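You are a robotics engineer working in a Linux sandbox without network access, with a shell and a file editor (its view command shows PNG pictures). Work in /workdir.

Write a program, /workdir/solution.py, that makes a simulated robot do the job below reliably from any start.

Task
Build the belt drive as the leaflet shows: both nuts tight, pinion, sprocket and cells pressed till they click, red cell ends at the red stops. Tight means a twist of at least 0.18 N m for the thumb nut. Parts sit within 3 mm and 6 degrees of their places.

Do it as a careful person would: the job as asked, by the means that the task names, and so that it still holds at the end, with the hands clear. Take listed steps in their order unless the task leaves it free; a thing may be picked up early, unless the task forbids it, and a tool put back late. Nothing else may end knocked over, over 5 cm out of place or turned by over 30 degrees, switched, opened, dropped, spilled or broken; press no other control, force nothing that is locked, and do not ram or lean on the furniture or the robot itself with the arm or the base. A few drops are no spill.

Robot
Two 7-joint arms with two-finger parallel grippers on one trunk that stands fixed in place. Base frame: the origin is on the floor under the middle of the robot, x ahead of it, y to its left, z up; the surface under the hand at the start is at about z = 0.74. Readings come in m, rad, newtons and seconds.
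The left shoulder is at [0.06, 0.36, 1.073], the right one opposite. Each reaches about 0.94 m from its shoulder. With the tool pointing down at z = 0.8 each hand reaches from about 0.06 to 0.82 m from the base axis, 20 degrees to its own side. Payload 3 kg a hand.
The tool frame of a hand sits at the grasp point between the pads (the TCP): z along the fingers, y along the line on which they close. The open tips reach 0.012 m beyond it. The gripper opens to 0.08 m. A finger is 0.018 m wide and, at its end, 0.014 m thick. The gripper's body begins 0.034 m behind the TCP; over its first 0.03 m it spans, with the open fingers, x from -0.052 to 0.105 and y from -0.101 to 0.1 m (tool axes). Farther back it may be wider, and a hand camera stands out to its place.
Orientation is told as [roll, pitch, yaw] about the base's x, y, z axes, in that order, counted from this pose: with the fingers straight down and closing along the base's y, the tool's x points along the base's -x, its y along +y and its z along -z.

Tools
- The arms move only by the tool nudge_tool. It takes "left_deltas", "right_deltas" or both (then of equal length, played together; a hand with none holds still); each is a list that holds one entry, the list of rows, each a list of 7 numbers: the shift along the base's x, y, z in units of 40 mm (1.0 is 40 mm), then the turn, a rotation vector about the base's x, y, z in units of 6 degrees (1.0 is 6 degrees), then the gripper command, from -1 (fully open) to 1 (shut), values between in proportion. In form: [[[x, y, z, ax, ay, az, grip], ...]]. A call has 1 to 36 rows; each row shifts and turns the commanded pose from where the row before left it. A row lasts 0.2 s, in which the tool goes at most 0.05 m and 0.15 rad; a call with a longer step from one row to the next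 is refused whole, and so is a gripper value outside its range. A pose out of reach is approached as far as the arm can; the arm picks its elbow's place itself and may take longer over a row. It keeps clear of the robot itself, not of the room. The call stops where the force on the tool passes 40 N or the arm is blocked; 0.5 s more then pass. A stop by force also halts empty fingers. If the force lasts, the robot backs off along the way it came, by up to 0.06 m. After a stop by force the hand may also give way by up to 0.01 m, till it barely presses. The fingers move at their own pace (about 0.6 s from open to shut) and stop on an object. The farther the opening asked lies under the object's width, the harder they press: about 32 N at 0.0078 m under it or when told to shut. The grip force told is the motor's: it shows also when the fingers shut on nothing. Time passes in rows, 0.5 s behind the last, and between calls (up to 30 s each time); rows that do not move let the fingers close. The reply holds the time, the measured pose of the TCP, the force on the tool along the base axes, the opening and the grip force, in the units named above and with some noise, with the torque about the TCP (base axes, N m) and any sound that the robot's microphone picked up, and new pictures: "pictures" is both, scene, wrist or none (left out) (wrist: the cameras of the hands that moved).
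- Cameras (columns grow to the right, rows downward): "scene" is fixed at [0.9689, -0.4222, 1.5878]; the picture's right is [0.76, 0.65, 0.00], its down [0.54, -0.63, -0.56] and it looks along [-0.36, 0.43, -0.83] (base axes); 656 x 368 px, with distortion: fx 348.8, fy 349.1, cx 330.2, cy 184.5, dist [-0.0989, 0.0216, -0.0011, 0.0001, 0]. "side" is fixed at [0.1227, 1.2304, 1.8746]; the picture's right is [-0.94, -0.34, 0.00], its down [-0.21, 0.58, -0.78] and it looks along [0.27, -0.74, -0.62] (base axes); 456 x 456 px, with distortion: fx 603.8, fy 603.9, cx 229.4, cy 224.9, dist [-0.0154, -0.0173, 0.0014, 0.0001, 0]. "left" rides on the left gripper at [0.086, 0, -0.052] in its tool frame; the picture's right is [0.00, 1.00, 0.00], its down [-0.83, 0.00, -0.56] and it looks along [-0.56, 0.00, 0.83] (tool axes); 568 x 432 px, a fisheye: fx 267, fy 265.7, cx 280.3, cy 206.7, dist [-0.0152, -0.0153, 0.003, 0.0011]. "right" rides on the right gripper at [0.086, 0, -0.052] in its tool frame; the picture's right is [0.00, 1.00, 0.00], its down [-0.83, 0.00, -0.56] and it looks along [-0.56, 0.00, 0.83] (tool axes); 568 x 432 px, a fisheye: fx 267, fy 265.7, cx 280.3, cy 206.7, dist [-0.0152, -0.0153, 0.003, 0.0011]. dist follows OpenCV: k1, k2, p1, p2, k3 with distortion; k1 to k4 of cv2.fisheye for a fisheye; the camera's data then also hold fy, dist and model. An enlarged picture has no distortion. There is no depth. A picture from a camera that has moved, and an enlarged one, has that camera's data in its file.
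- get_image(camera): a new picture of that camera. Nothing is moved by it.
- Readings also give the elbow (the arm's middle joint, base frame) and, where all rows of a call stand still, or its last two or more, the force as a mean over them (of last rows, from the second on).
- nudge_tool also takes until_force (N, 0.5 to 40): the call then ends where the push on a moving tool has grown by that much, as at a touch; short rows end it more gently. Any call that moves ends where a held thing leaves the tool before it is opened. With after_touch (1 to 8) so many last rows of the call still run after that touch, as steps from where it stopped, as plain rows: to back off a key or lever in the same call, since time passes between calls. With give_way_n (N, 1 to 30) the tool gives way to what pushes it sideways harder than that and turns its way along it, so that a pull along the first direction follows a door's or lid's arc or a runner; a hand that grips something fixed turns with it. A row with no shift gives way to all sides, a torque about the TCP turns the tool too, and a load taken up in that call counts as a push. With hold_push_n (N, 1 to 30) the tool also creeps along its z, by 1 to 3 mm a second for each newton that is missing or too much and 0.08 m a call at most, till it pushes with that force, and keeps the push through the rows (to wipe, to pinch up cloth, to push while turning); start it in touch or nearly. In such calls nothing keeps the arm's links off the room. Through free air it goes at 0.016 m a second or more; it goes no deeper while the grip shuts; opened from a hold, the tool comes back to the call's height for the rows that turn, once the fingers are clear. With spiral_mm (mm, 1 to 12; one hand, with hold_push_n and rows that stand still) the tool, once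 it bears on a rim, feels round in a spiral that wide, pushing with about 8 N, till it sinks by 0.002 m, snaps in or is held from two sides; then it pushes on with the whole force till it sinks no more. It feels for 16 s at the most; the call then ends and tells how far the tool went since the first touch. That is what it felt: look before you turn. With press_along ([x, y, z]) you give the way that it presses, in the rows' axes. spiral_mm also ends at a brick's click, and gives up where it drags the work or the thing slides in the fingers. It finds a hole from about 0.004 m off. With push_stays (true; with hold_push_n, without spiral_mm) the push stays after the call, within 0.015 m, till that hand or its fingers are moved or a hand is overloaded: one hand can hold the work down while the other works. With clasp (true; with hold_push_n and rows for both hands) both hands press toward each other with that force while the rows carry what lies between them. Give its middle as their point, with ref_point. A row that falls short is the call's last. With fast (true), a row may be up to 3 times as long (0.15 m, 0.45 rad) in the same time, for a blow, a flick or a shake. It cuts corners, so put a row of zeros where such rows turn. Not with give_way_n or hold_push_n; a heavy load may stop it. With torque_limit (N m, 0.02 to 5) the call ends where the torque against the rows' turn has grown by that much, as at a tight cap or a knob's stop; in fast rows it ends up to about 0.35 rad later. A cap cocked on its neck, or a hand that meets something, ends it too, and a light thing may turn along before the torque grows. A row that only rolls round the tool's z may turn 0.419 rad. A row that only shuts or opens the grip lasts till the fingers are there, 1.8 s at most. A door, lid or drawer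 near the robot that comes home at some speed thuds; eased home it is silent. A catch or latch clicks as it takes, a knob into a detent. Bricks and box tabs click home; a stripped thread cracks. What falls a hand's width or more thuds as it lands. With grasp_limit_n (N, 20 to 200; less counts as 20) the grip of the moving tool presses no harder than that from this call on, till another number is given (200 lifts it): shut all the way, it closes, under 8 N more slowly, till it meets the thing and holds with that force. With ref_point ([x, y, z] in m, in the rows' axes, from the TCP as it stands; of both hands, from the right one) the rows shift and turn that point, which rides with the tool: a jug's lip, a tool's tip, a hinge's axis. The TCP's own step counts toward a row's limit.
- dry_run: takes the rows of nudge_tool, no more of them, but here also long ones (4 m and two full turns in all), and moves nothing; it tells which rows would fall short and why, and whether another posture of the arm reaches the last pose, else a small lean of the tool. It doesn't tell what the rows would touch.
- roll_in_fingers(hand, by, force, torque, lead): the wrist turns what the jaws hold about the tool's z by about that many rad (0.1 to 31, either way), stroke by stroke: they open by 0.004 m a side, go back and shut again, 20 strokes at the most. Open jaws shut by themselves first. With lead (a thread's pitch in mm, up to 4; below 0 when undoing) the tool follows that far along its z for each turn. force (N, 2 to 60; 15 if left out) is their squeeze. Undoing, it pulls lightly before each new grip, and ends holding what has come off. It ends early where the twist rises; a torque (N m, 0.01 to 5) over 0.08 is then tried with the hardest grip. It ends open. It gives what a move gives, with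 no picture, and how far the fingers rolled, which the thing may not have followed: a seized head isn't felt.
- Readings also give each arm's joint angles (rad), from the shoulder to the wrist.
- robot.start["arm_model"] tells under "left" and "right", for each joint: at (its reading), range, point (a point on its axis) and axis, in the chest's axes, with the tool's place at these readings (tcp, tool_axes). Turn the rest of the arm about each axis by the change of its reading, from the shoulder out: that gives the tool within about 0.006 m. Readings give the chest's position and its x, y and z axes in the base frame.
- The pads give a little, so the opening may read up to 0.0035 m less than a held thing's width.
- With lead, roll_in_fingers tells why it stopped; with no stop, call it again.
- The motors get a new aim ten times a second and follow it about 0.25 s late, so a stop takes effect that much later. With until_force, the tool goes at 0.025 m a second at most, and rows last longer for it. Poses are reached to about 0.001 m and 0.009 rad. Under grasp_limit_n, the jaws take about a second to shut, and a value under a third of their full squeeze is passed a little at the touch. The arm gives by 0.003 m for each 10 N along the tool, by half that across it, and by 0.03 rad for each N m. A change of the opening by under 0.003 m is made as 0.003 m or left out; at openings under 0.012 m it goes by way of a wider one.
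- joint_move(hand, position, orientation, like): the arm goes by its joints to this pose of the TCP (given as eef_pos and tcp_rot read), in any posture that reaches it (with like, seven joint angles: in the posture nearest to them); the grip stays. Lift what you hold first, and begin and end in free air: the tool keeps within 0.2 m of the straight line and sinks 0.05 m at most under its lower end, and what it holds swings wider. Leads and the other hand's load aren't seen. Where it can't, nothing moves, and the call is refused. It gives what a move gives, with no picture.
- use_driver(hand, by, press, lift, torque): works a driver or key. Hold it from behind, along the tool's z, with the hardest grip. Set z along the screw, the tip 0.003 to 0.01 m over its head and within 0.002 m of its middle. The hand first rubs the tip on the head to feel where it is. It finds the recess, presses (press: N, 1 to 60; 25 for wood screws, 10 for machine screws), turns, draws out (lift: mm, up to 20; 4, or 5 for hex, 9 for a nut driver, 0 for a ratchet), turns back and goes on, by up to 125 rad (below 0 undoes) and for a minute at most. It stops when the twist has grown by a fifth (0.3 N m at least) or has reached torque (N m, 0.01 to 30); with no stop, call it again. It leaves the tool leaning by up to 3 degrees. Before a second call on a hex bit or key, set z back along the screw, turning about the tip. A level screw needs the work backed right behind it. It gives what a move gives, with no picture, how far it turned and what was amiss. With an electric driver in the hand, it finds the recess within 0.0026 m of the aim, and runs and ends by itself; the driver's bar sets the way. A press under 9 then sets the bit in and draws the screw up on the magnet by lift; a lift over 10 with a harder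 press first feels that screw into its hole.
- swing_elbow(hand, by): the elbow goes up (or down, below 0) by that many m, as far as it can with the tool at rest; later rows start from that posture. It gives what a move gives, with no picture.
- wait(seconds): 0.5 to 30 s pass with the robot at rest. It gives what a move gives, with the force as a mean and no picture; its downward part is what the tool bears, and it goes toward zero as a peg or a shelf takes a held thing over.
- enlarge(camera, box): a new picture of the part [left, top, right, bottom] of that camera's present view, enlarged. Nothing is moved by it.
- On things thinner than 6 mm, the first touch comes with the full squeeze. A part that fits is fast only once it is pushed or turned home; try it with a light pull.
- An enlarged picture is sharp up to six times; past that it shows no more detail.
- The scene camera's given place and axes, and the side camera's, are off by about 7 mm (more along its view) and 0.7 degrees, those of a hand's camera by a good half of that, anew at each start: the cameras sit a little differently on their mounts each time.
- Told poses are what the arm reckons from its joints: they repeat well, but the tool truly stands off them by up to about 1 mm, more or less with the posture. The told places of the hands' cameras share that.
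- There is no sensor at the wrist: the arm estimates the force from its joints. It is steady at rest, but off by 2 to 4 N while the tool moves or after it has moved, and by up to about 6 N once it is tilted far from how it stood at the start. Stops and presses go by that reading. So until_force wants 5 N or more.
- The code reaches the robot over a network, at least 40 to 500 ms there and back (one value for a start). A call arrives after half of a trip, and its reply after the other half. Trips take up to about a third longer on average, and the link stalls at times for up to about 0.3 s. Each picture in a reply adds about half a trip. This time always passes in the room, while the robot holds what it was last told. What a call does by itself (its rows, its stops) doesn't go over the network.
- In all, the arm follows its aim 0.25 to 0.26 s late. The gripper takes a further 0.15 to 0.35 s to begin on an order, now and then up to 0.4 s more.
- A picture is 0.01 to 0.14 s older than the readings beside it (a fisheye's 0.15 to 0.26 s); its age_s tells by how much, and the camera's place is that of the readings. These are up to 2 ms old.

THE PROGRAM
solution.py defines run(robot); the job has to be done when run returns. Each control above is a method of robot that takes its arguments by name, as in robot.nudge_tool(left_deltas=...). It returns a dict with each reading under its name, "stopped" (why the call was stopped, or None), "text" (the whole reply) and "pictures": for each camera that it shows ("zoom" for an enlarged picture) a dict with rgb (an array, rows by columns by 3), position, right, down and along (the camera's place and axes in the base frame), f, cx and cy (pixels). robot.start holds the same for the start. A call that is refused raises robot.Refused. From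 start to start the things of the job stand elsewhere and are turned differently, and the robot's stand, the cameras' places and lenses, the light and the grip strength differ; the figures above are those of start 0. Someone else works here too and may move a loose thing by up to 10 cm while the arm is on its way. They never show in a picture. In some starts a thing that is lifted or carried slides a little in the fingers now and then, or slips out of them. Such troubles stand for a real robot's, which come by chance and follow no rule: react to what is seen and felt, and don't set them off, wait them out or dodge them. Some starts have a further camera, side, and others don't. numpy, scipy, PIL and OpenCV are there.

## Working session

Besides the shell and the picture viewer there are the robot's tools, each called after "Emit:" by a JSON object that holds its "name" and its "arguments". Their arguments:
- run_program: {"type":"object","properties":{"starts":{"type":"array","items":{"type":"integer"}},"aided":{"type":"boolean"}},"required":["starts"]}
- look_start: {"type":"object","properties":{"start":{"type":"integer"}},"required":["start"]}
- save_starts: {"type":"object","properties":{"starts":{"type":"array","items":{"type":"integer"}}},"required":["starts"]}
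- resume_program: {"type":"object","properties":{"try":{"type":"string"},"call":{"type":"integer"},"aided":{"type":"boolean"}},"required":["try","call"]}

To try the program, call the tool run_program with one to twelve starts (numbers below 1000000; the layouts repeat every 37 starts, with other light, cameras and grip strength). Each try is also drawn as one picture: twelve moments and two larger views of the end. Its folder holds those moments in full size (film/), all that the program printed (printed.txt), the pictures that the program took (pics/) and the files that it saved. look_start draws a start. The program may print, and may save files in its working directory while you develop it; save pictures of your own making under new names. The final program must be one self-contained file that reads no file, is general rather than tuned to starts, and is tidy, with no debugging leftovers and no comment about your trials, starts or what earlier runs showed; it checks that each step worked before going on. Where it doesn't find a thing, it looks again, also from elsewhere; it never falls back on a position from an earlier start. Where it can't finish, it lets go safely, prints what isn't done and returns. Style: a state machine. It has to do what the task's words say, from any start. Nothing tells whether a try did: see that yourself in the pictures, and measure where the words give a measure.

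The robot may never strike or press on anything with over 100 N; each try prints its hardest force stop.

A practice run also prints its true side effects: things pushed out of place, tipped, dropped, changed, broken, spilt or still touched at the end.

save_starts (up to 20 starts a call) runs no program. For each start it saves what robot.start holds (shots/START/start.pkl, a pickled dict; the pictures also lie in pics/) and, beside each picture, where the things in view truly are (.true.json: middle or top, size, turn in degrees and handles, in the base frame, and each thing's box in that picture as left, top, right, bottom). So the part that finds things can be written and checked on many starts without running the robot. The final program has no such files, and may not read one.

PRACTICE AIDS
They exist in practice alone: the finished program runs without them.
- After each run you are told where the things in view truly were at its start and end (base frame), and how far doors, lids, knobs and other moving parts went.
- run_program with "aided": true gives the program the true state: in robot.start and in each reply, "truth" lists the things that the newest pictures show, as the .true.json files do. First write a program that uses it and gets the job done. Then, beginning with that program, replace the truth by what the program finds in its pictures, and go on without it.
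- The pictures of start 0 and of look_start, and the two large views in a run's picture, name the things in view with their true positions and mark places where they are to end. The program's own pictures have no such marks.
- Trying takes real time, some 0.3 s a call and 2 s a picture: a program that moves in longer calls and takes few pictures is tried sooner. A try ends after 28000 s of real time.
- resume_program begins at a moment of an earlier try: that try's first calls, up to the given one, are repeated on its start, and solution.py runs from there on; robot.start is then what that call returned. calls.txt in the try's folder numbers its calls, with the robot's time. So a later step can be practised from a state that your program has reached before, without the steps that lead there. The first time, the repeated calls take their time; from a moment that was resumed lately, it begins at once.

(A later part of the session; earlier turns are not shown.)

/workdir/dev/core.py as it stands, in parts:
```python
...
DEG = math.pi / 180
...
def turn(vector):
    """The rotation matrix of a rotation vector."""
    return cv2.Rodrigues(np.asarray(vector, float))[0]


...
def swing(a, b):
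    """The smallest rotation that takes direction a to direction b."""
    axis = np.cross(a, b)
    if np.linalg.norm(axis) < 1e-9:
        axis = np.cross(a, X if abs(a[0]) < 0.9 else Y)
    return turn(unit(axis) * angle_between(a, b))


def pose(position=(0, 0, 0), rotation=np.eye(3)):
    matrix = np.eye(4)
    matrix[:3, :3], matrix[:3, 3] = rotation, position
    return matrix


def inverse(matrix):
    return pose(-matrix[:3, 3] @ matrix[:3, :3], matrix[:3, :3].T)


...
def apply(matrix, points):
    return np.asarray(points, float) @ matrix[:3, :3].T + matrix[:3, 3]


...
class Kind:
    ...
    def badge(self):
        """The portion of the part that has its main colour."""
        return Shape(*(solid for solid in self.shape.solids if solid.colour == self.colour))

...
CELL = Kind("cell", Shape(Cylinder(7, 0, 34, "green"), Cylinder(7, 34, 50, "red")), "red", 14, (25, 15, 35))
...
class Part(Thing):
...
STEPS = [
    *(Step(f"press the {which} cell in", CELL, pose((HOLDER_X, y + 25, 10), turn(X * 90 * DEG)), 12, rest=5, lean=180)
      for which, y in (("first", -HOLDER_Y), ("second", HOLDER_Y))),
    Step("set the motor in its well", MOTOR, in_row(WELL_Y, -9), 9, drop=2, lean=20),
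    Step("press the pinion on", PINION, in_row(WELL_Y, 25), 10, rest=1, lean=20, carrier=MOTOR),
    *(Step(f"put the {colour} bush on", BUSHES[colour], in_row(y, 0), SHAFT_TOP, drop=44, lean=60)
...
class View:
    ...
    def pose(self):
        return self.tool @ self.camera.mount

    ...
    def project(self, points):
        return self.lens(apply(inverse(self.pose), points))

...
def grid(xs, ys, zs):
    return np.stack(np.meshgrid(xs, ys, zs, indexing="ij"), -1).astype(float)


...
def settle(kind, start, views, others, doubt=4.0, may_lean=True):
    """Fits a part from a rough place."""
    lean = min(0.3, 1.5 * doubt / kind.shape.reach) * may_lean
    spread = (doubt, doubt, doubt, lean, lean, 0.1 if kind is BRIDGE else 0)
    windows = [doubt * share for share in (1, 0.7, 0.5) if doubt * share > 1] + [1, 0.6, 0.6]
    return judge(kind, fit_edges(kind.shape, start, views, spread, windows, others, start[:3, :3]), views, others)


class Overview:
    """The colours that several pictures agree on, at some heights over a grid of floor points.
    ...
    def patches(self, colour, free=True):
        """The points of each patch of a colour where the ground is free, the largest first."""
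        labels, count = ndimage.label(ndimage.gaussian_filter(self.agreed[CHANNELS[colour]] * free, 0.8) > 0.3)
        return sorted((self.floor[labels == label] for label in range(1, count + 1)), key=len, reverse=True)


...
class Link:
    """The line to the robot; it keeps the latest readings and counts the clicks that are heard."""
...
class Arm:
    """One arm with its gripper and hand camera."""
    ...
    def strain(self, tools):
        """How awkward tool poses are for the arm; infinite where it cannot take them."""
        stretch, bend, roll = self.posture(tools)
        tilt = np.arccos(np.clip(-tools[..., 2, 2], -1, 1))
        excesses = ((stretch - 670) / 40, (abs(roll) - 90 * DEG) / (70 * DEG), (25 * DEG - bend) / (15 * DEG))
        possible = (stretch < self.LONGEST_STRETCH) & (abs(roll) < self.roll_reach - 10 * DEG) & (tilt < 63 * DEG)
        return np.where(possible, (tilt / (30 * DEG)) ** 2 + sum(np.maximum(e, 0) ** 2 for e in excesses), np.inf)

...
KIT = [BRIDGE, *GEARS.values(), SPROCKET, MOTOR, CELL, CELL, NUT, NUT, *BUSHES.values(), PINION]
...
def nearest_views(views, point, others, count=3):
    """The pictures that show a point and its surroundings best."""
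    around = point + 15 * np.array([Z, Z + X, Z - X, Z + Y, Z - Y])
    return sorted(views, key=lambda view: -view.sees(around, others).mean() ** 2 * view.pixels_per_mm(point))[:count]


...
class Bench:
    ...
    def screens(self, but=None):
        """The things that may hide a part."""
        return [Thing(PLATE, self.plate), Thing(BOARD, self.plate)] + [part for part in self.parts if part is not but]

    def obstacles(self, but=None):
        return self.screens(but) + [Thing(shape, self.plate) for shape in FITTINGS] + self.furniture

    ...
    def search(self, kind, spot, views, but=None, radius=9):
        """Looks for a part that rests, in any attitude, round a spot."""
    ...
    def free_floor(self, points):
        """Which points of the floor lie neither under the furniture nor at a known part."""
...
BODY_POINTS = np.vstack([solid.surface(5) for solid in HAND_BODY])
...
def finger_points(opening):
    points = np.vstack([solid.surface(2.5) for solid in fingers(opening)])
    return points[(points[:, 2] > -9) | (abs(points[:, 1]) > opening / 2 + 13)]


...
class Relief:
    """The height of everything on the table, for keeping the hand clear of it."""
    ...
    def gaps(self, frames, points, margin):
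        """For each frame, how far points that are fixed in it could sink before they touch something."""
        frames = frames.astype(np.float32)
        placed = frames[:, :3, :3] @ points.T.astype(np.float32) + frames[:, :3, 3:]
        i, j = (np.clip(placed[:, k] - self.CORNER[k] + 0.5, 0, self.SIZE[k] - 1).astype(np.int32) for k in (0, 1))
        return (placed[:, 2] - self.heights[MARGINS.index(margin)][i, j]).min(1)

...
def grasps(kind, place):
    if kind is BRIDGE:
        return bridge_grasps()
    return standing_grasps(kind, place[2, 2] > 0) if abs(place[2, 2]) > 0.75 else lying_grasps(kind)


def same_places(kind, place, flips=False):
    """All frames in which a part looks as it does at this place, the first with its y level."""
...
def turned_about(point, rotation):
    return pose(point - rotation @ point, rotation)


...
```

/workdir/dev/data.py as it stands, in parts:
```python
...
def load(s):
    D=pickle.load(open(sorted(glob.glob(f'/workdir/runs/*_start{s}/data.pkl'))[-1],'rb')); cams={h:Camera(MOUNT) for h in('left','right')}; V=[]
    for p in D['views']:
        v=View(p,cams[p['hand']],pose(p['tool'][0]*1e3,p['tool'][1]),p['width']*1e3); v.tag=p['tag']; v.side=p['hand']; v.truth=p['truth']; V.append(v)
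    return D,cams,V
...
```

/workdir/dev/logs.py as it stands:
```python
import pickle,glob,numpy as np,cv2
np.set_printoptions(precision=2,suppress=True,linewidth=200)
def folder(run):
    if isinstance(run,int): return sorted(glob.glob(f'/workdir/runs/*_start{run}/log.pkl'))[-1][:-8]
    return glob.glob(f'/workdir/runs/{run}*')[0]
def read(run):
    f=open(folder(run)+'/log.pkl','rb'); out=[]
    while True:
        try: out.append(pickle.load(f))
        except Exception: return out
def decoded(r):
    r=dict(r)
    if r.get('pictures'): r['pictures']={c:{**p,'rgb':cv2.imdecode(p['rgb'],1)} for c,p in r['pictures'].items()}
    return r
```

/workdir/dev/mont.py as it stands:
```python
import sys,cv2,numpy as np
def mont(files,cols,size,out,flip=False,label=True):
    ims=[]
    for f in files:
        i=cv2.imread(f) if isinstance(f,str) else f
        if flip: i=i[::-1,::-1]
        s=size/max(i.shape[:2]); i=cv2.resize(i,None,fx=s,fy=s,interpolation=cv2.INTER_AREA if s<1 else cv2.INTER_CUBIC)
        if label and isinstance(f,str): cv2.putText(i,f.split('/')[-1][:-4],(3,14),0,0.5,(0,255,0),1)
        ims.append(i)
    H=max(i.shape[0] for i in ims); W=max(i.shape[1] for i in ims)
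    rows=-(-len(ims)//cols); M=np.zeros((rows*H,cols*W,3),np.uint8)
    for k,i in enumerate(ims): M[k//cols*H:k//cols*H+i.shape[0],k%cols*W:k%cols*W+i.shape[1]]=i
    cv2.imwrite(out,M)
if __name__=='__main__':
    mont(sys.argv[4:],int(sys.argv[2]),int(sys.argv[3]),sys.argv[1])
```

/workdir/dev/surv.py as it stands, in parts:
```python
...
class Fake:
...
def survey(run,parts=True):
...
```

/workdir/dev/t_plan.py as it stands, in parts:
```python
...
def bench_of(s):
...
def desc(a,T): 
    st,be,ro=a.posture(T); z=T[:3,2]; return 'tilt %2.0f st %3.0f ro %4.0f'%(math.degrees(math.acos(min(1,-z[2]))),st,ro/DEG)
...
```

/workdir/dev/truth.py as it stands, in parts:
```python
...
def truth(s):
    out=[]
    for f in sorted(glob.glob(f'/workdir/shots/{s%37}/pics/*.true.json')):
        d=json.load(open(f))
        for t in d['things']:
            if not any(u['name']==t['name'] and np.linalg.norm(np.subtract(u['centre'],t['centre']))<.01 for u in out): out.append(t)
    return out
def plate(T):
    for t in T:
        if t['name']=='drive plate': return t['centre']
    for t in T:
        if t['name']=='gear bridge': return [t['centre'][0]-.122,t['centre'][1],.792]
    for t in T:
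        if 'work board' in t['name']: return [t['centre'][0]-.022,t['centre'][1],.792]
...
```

View /tmp/a.png

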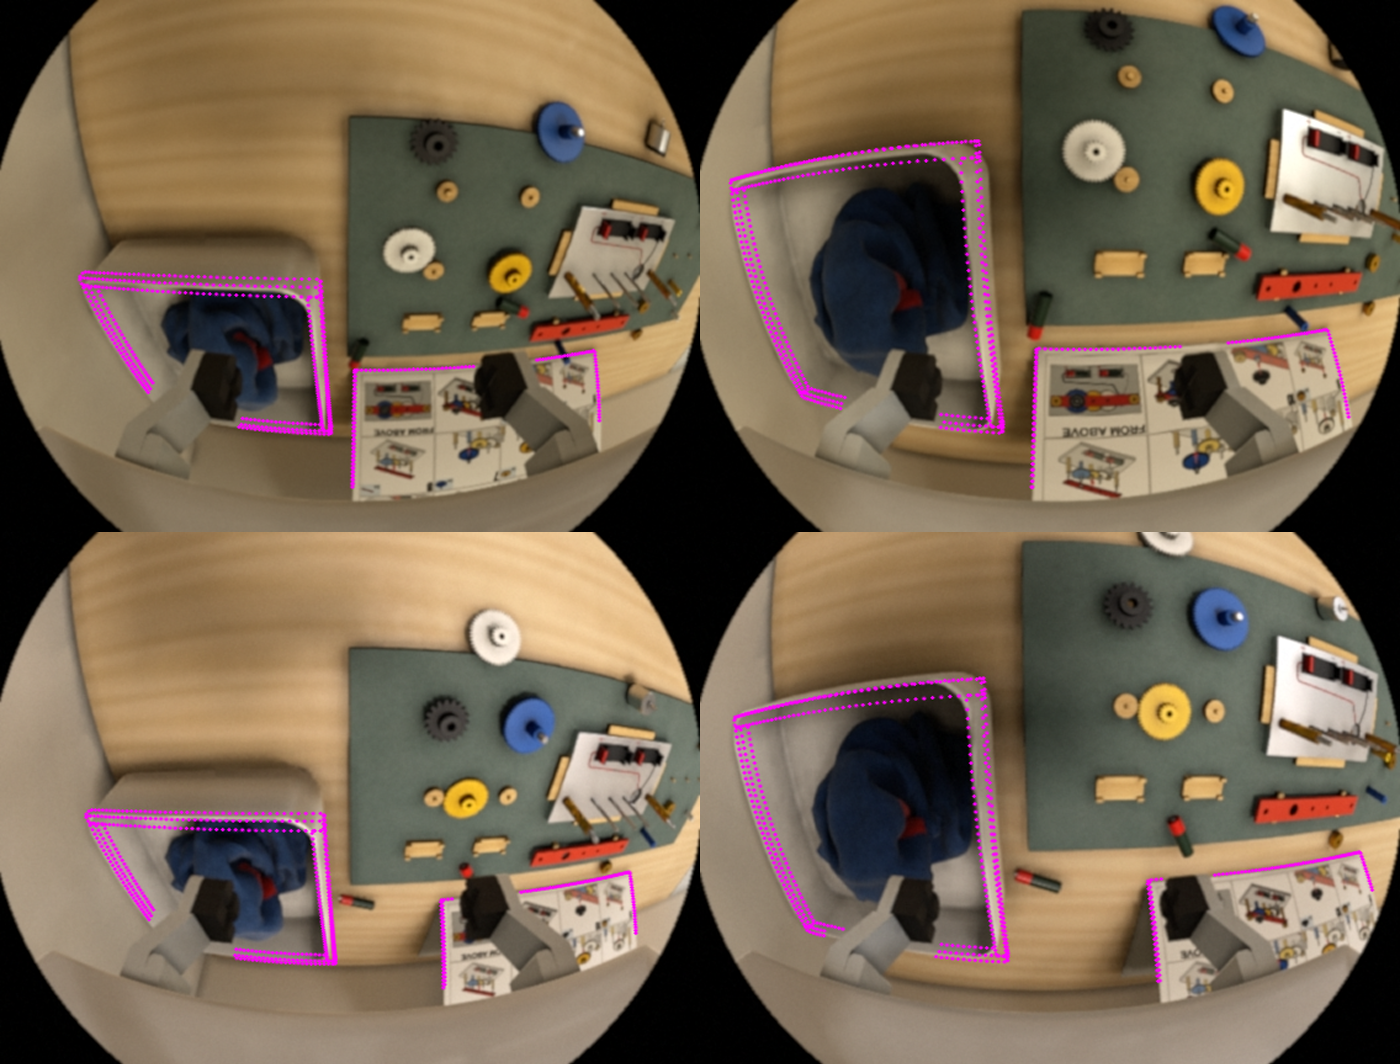

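```bash
cd /workdir/dev && cat > dbg.py <<'E'
from t_plan import *
def why(s,si,near_,b=None,n=6):
    L=read(s); link=Link(Fake(L)); arms=[Arm(link,n) for n in('left','right')]
    if b is None: b=bench_of(s)
    I=inverse(b.plate)
    p=min((p for p in b.parts if p.kind is STEPS[si].kind and not p.fitted),key=lambda p:np.linalg.norm(apply(I,p.middle)[:2]-near_))
    print('==',s,p.kind.name,apply(I,p.middle),p.pose[:3,2],'furn',[(I@f.pose)[:3,3] for f in b.furniture],[(q.kind.name,apply(I,q.middle)) for q in b.parts if q is not p and np.linalg.norm(q.middle-p.middle)<90])
    rel=Relief(b.obstacles(p),b.table); out=[]
    for a in arms:
      for g in grasps(p.kind,p.pose):
        T=turned_about(p.middle,turn(Z*g.skew))@same_places(p.kind,p.pose,True)@g.tool; st=a.strain(T); T=T[np.isfinite(st)]
        if len(T):
            f=rel.gaps(T,finger_points(round(g.opening)),1)-.6; bo=rel.gaps(T,BODY_POINTS,2)-1
            for t,x,y in zip(T,f,bo): out.append((min(x,y),x,y,a,g,t))
    out.sort(key=lambda o:-o[0])
    for m,x,y,a,g,t in out[:n]:
        pts=apply(t,BODY_POINTS); gp=np.array([rel.gaps(t[None],q[None],2)[0] for q in BODY_POINTS[::1]]); k=gp.argmin()
        print(a.name[0],g.tool[:3,3],g.lean,round(g.skew/DEG),desc(a,t),'fing %.1f body %.1f'%(x,y),'at',BODY_POINTS[k],apply(I,pts[k]))
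if __name__=='__main__':
  why(9,0,(151,-326)); why(24,0,(206,-331))
E
python3 dbg.py
```

```text
== 9 cell [ 151.15 -326.15   -5.  ] [ 0.97 -0.23  0.  ] furn [array([ 204.38, -120.48,  -17.  ]), array([ 119.9 , -487.08,  -21.  ])] []
r [-9.5  0.  25. ] -90 0 tilt 23 st 692 ro   74 fing -5.4 body -4.9 at [-21.   -51.73 -34.  ] [ 164.38 -361.31   55.06]
r [-9.5  0.  15. ] -90 0 tilt 23 st 683 ro   75 fing -5.4 body -3.1 at [-21.   -56.66 -34.  ] [ 153.59 -363.43   56.95]
r [-9.5  0.  35. ] -90 0 tilt 23 st 701 ro   73 fing -5.4 body -4.9 at [-21.   -51.73 -34.  ] [ 174.11 -363.63   55.06]
r [ 9.11  0.   19.64] 140 -48 tilt 50 st 636 ro   -9 fing 1.0 body -6.3 at [ -16.33 -101.    -34.  ] [ 219.73 -240.98   13.53]
r [-9.39  0.   23.78] -100 0 tilt 25 st 661 ro   82 fing -6.8 body -5.1 at [ 21.   -61.59 -34.  ] [ 114.42 -360.47   54.89]
r [-9.39  0.   13.78] -100 0 tilt 25 st 652 ro   83 fing -6.8 body -3.6 at [ 11.67 -61.59 -34.  ] [ 113.77 -359.68   56.39]
== 24 cell [ 206.   -331.22  -14.  ] [-0.44 -0.9   0.  ] furn [array([219.03,   1.45, -17.  ]), array([ 125.35, -487.38,  -21.  ])] []
r [ 8.85  0.   22.61] 110 35 tilt 21 st 696 ro  -34 fing -3.3 body 2.9 at [ 66.    -9.33 -47.67] [ 211.85 -374.15   62.86]
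r [ 9.48  0.   20.5 ] 130 35 tilt 41 st 703 ro  -17 fing -3.3 body 4.7 at [ 71.  14. -34.] [ 186.03 -362.62   64.72]
r [ 7.88  0.   23.78] 100 20 tilt 12 st 705 ro  -30 fing -2.7 body -3.6 at [ 45.  14. -58.] [ 179.12 -361.47   56.44]
r [ 9.39  0.   21.5 ] 120 35 tilt 31 st 698 ro  -24 fing -3.3 body -4.5 at [ 66.  14. -34.] [ 188.54 -370.96   55.47]
r [ 9.48  0.   20.5 ] 130 48 tilt 40 st 697 ro  -30 fing -6.1 body 7.2 at [ 71.     9.33 -34.  ] [ 207.68 -360.72   67.24]
r [ 7.88  0.   23.78] 100 20 tilt 18 st 684 ro  -24 fing -6.2 body -7.2 at [ 45.  14. -58.] [ 170.19 -360.48   52.79]
```

```bash
cd /workdir/dev && python3 - <<'E'
from truth import *
for s in range(37):
    T=truth(s); c=plate(T); o=[]
    for t in T:
        X,Y=(t['centre'][0]-c[0])*1e3,(t['centre'][1]-c[1])*1e3
        if t['name'] in('cell',) and (Y<-265 or X>165): o.append(f"cell({X:.0f},{Y:.0f},z{t['centre'][2]*1e3:.0f},yaw{t['yaw']:.0f})")
        elif t['name'] not in ('cell','blue t-shirt','laundry basket') and (X>168 or (Y<-290 and X>-40)): o.append(f"{t['name']}({X:.0f},{Y:.0f},t{t['tilt']})")
    print(s,round(c[0]*1e3),round(c[1]*1e3),*o)
E
```

```text
0 658 43 white gear(43,-301,t0) cell(219,-223,z747,yaw83) cell(162,-326,z756,yaw29)
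1 658 43 white gear(39,-293,t0) yellow bush(184,79,t0) thumb nut(180,169,t0) cell(204,-189,z747,yaw-83) cell(133,-337,z756,yaw154)
2 658 -7
3 658 -7 white gear(172,-267,t21) cell(173,-210,z754,yaw180) cell(56,-324,z756,yaw-68)
4 658 43 white gear(173,-268,t20) blue bush(185,106,t0) cell(100,-330,z756,yaw-174)
5 658 43 white gear(13,-314,t0) thumb nut(176,106,t54) thumb nut(175,217,t55) cell(190,-217,z747,yaw-136)
6 658 -7 cell(67,-298,z756,yaw-90)
7 658 -57 yellow gear(174,-117,t19) cell(48,-293,z756,yaw-10)
8 658 -7 white gear(39,-303,t0) yellow bush(183,-78,t0) cell(150,-326,z756,yaw-74)
9 658 -57 thumb nut(179,193,t0) cell(151,-326,z756,yaw-14)
10 658 -57 thumb nut(182,158,t0) cell(9,-313,z756,yaw20)
11 658 43 cell(196,-152,z747,yaw-69) cell(146,-300,z756,yaw-113)
12 658 93 white gear(43,-314,t0) cell(177,-271,z747,yaw-95)
13 658 43 white gear(25,-306,t0) yellow bush(177,85,t0) blue bush(187,184,t0) cell(182,-171,z747,yaw89) cell(159,-277,z756,yaw-106)
14 658 -57 cell(131,-314,z756,yaw-2)
15 658 -7 white gear(34,-306,t0) cell(106,-338,z756,yaw-16)
16 658 43 yellow bush(185,-31,t90) blue gear(4,-325,t0) cell(172,-162,z754,yaw22) cell(135,-322,z756,yaw-92)
17 658 43 blue bush(186,110,t0) cell(151,-298,z756,yaw134)
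18 658 43 white gear(78,-309,t0) yellow bush(183,11,t0) thumb nut(187,131,t0) cell(164,-295,z756,yaw173)
19 658 93 yellow bush(184,191,t0)
20 658 -57 yellow bush(195,114,t0) cell(37,-336,z756,yaw-2)
21 658 93 cell(229,-338,z747,yaw58)
22 658 43 white gear(-27,-312,t0) thumb nut(184,191,t0) cell(136,-315,z756,yaw-66)
23 658 43 blue bush(188,90,t78) cell(140,-280,z756,yaw174)
24 658 -57 thumb nut(185,100,t0) cell(206,-331,z747,yaw-113)
25 658 43 yellow bush(180,-92,t0) cell(20,-324,z756,yaw115)
26 658 43 white gear(163,-297,t0) yellow bush(186,-77,t0) cell(15,-282,z756,yaw120)
27 658 43 yellow bush(181,-91,t0) cell(186,-294,z747,yaw-95)
28 658 43 blue bush(188,184,t90) cell(197,-191,z747,yaw109) cell(53,-285,z756,yaw98)
29 708 93 cell(87,-335,z756,yaw173)
30 658 -57 blue bush(191,163,t90) cell(93,-319,z756,yaw-47)
31 658 43 white gear(178,-284,t16) yellow bush(183,101,t0) cell(61,-325,z756,yaw45)
32 658 43 yellow bush(177,159,t0) blue bush(183,52,t0) thumb nut(180,112,t0)
33 658 43 white gear(187,-293,t12) blue bush(182,188,t0) blue gear(12,-316,t0) cell(107,-309,z756,yaw-32)
34 658 -7 white gear(21,-313,t0) cell(113,-284,z756,yaw8)
35 658 43 cell(85,-321,z756,yaw-20)
36 658 43 white gear(21,-313,t0) cell(116,-294,z756,yaw-95)
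```

```bash
cd /workdir/dev && cat > dbg2.py <<'E'
from surv import *
b,A,V,N=survey(0,False); P,F,parts,log=pickle.load(open(f'/tmp/surv0.pkl','rb')); K={k.name:k for k in KIT}
b.parts=[Part(K[n].shape,p,K[n]) for n,p in parts][:7]
steps = np.arange(-480, 480, Overview.SPACING)
floor = apply(b.plate, grid(steps[abs(steps) < 340], steps, [0])); floor[..., 2] = b.floor(floor)
ov=Overview(N, floor, (5, 13, 24, 31), b.screens() + b.furniture); I=inverse(b.plate)
for patch in ov.patches('red',(ov.floor[..., 2] < b.plate[2, 3] - 1)&b.free_floor(ov.floor))[:12]:
    spot=patch.mean(0); vs=nearest_views(N, spot, b.screens()); radius = np.clip(np.ptp(patch, axis=0).max() / 2 - CELL.badge.reach + 6, 9, 18)
    s=b.search(CELL,spot,vs,radius=radius); print(len(patch),apply(I,spot),np.ptp(patch,axis=0),radius,[v.n for v in vs],'%.2f'%s.score,apply(I@s.pose,CELL.shape.middle),s.pose[:3,2])
spot=apply(b.plate,(219,-223,-21)); vs=nearest_views(N, spot, b.screens())
for sg in (1,-1):
    ax=sg*np.array([.12,.99,0]); R=swing(Z,ax); s=settle(CELL,pose(spot+7*Z-25*ax,R),vs,b.screens()); print(s.score,apply(I@s.pose,CELL.shape.middle),s.pose[:3,2])
ims=[]
for v in N[5:]:
    c=v.project(spot).astype(int); im=cv2.copyMakeBorder(v.rgb[:,:,::-1],60,60,60,60,0); c=np.clip(c,0,v.size-1); ims.append(im[c[1]+15:c[1]+105,c[0]+15:c[0]+105])
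mont(ims,5,270,'/tmp/a.png')
E
python3 dbg2.py
```

```text
61 [ 207.28 -196.66  -21.  ] [32.18 55.94  0.  ] 18.0 [35, 37, 15] 0.67 [ 219.23 -225.65  -15.86] [0.07 1.   0.02]
33 [ 99.76 -39.52 -12.  ] [ 8.23 72.    0.  ] 18.0 [35, 15, 37] 0.29 [133.52 -36.36  -4.73] [-0.87 -0.48  0.09]
27 [101.04  38.67 -12.  ] [ 8.06 60.    0.  ] 18.0 [15, 35, 17] 0.31 [130.98  27.4   -3.71] [-0.95 -0.31 -0.05]
0.6711277766251168 [ 216.61 -225.9   -14.01] [ 0.18  0.98 -0.11]
0.4883719593817357 [ 220.35 -223.95  -18.08] [-0.15 -0.99  0.07]
```

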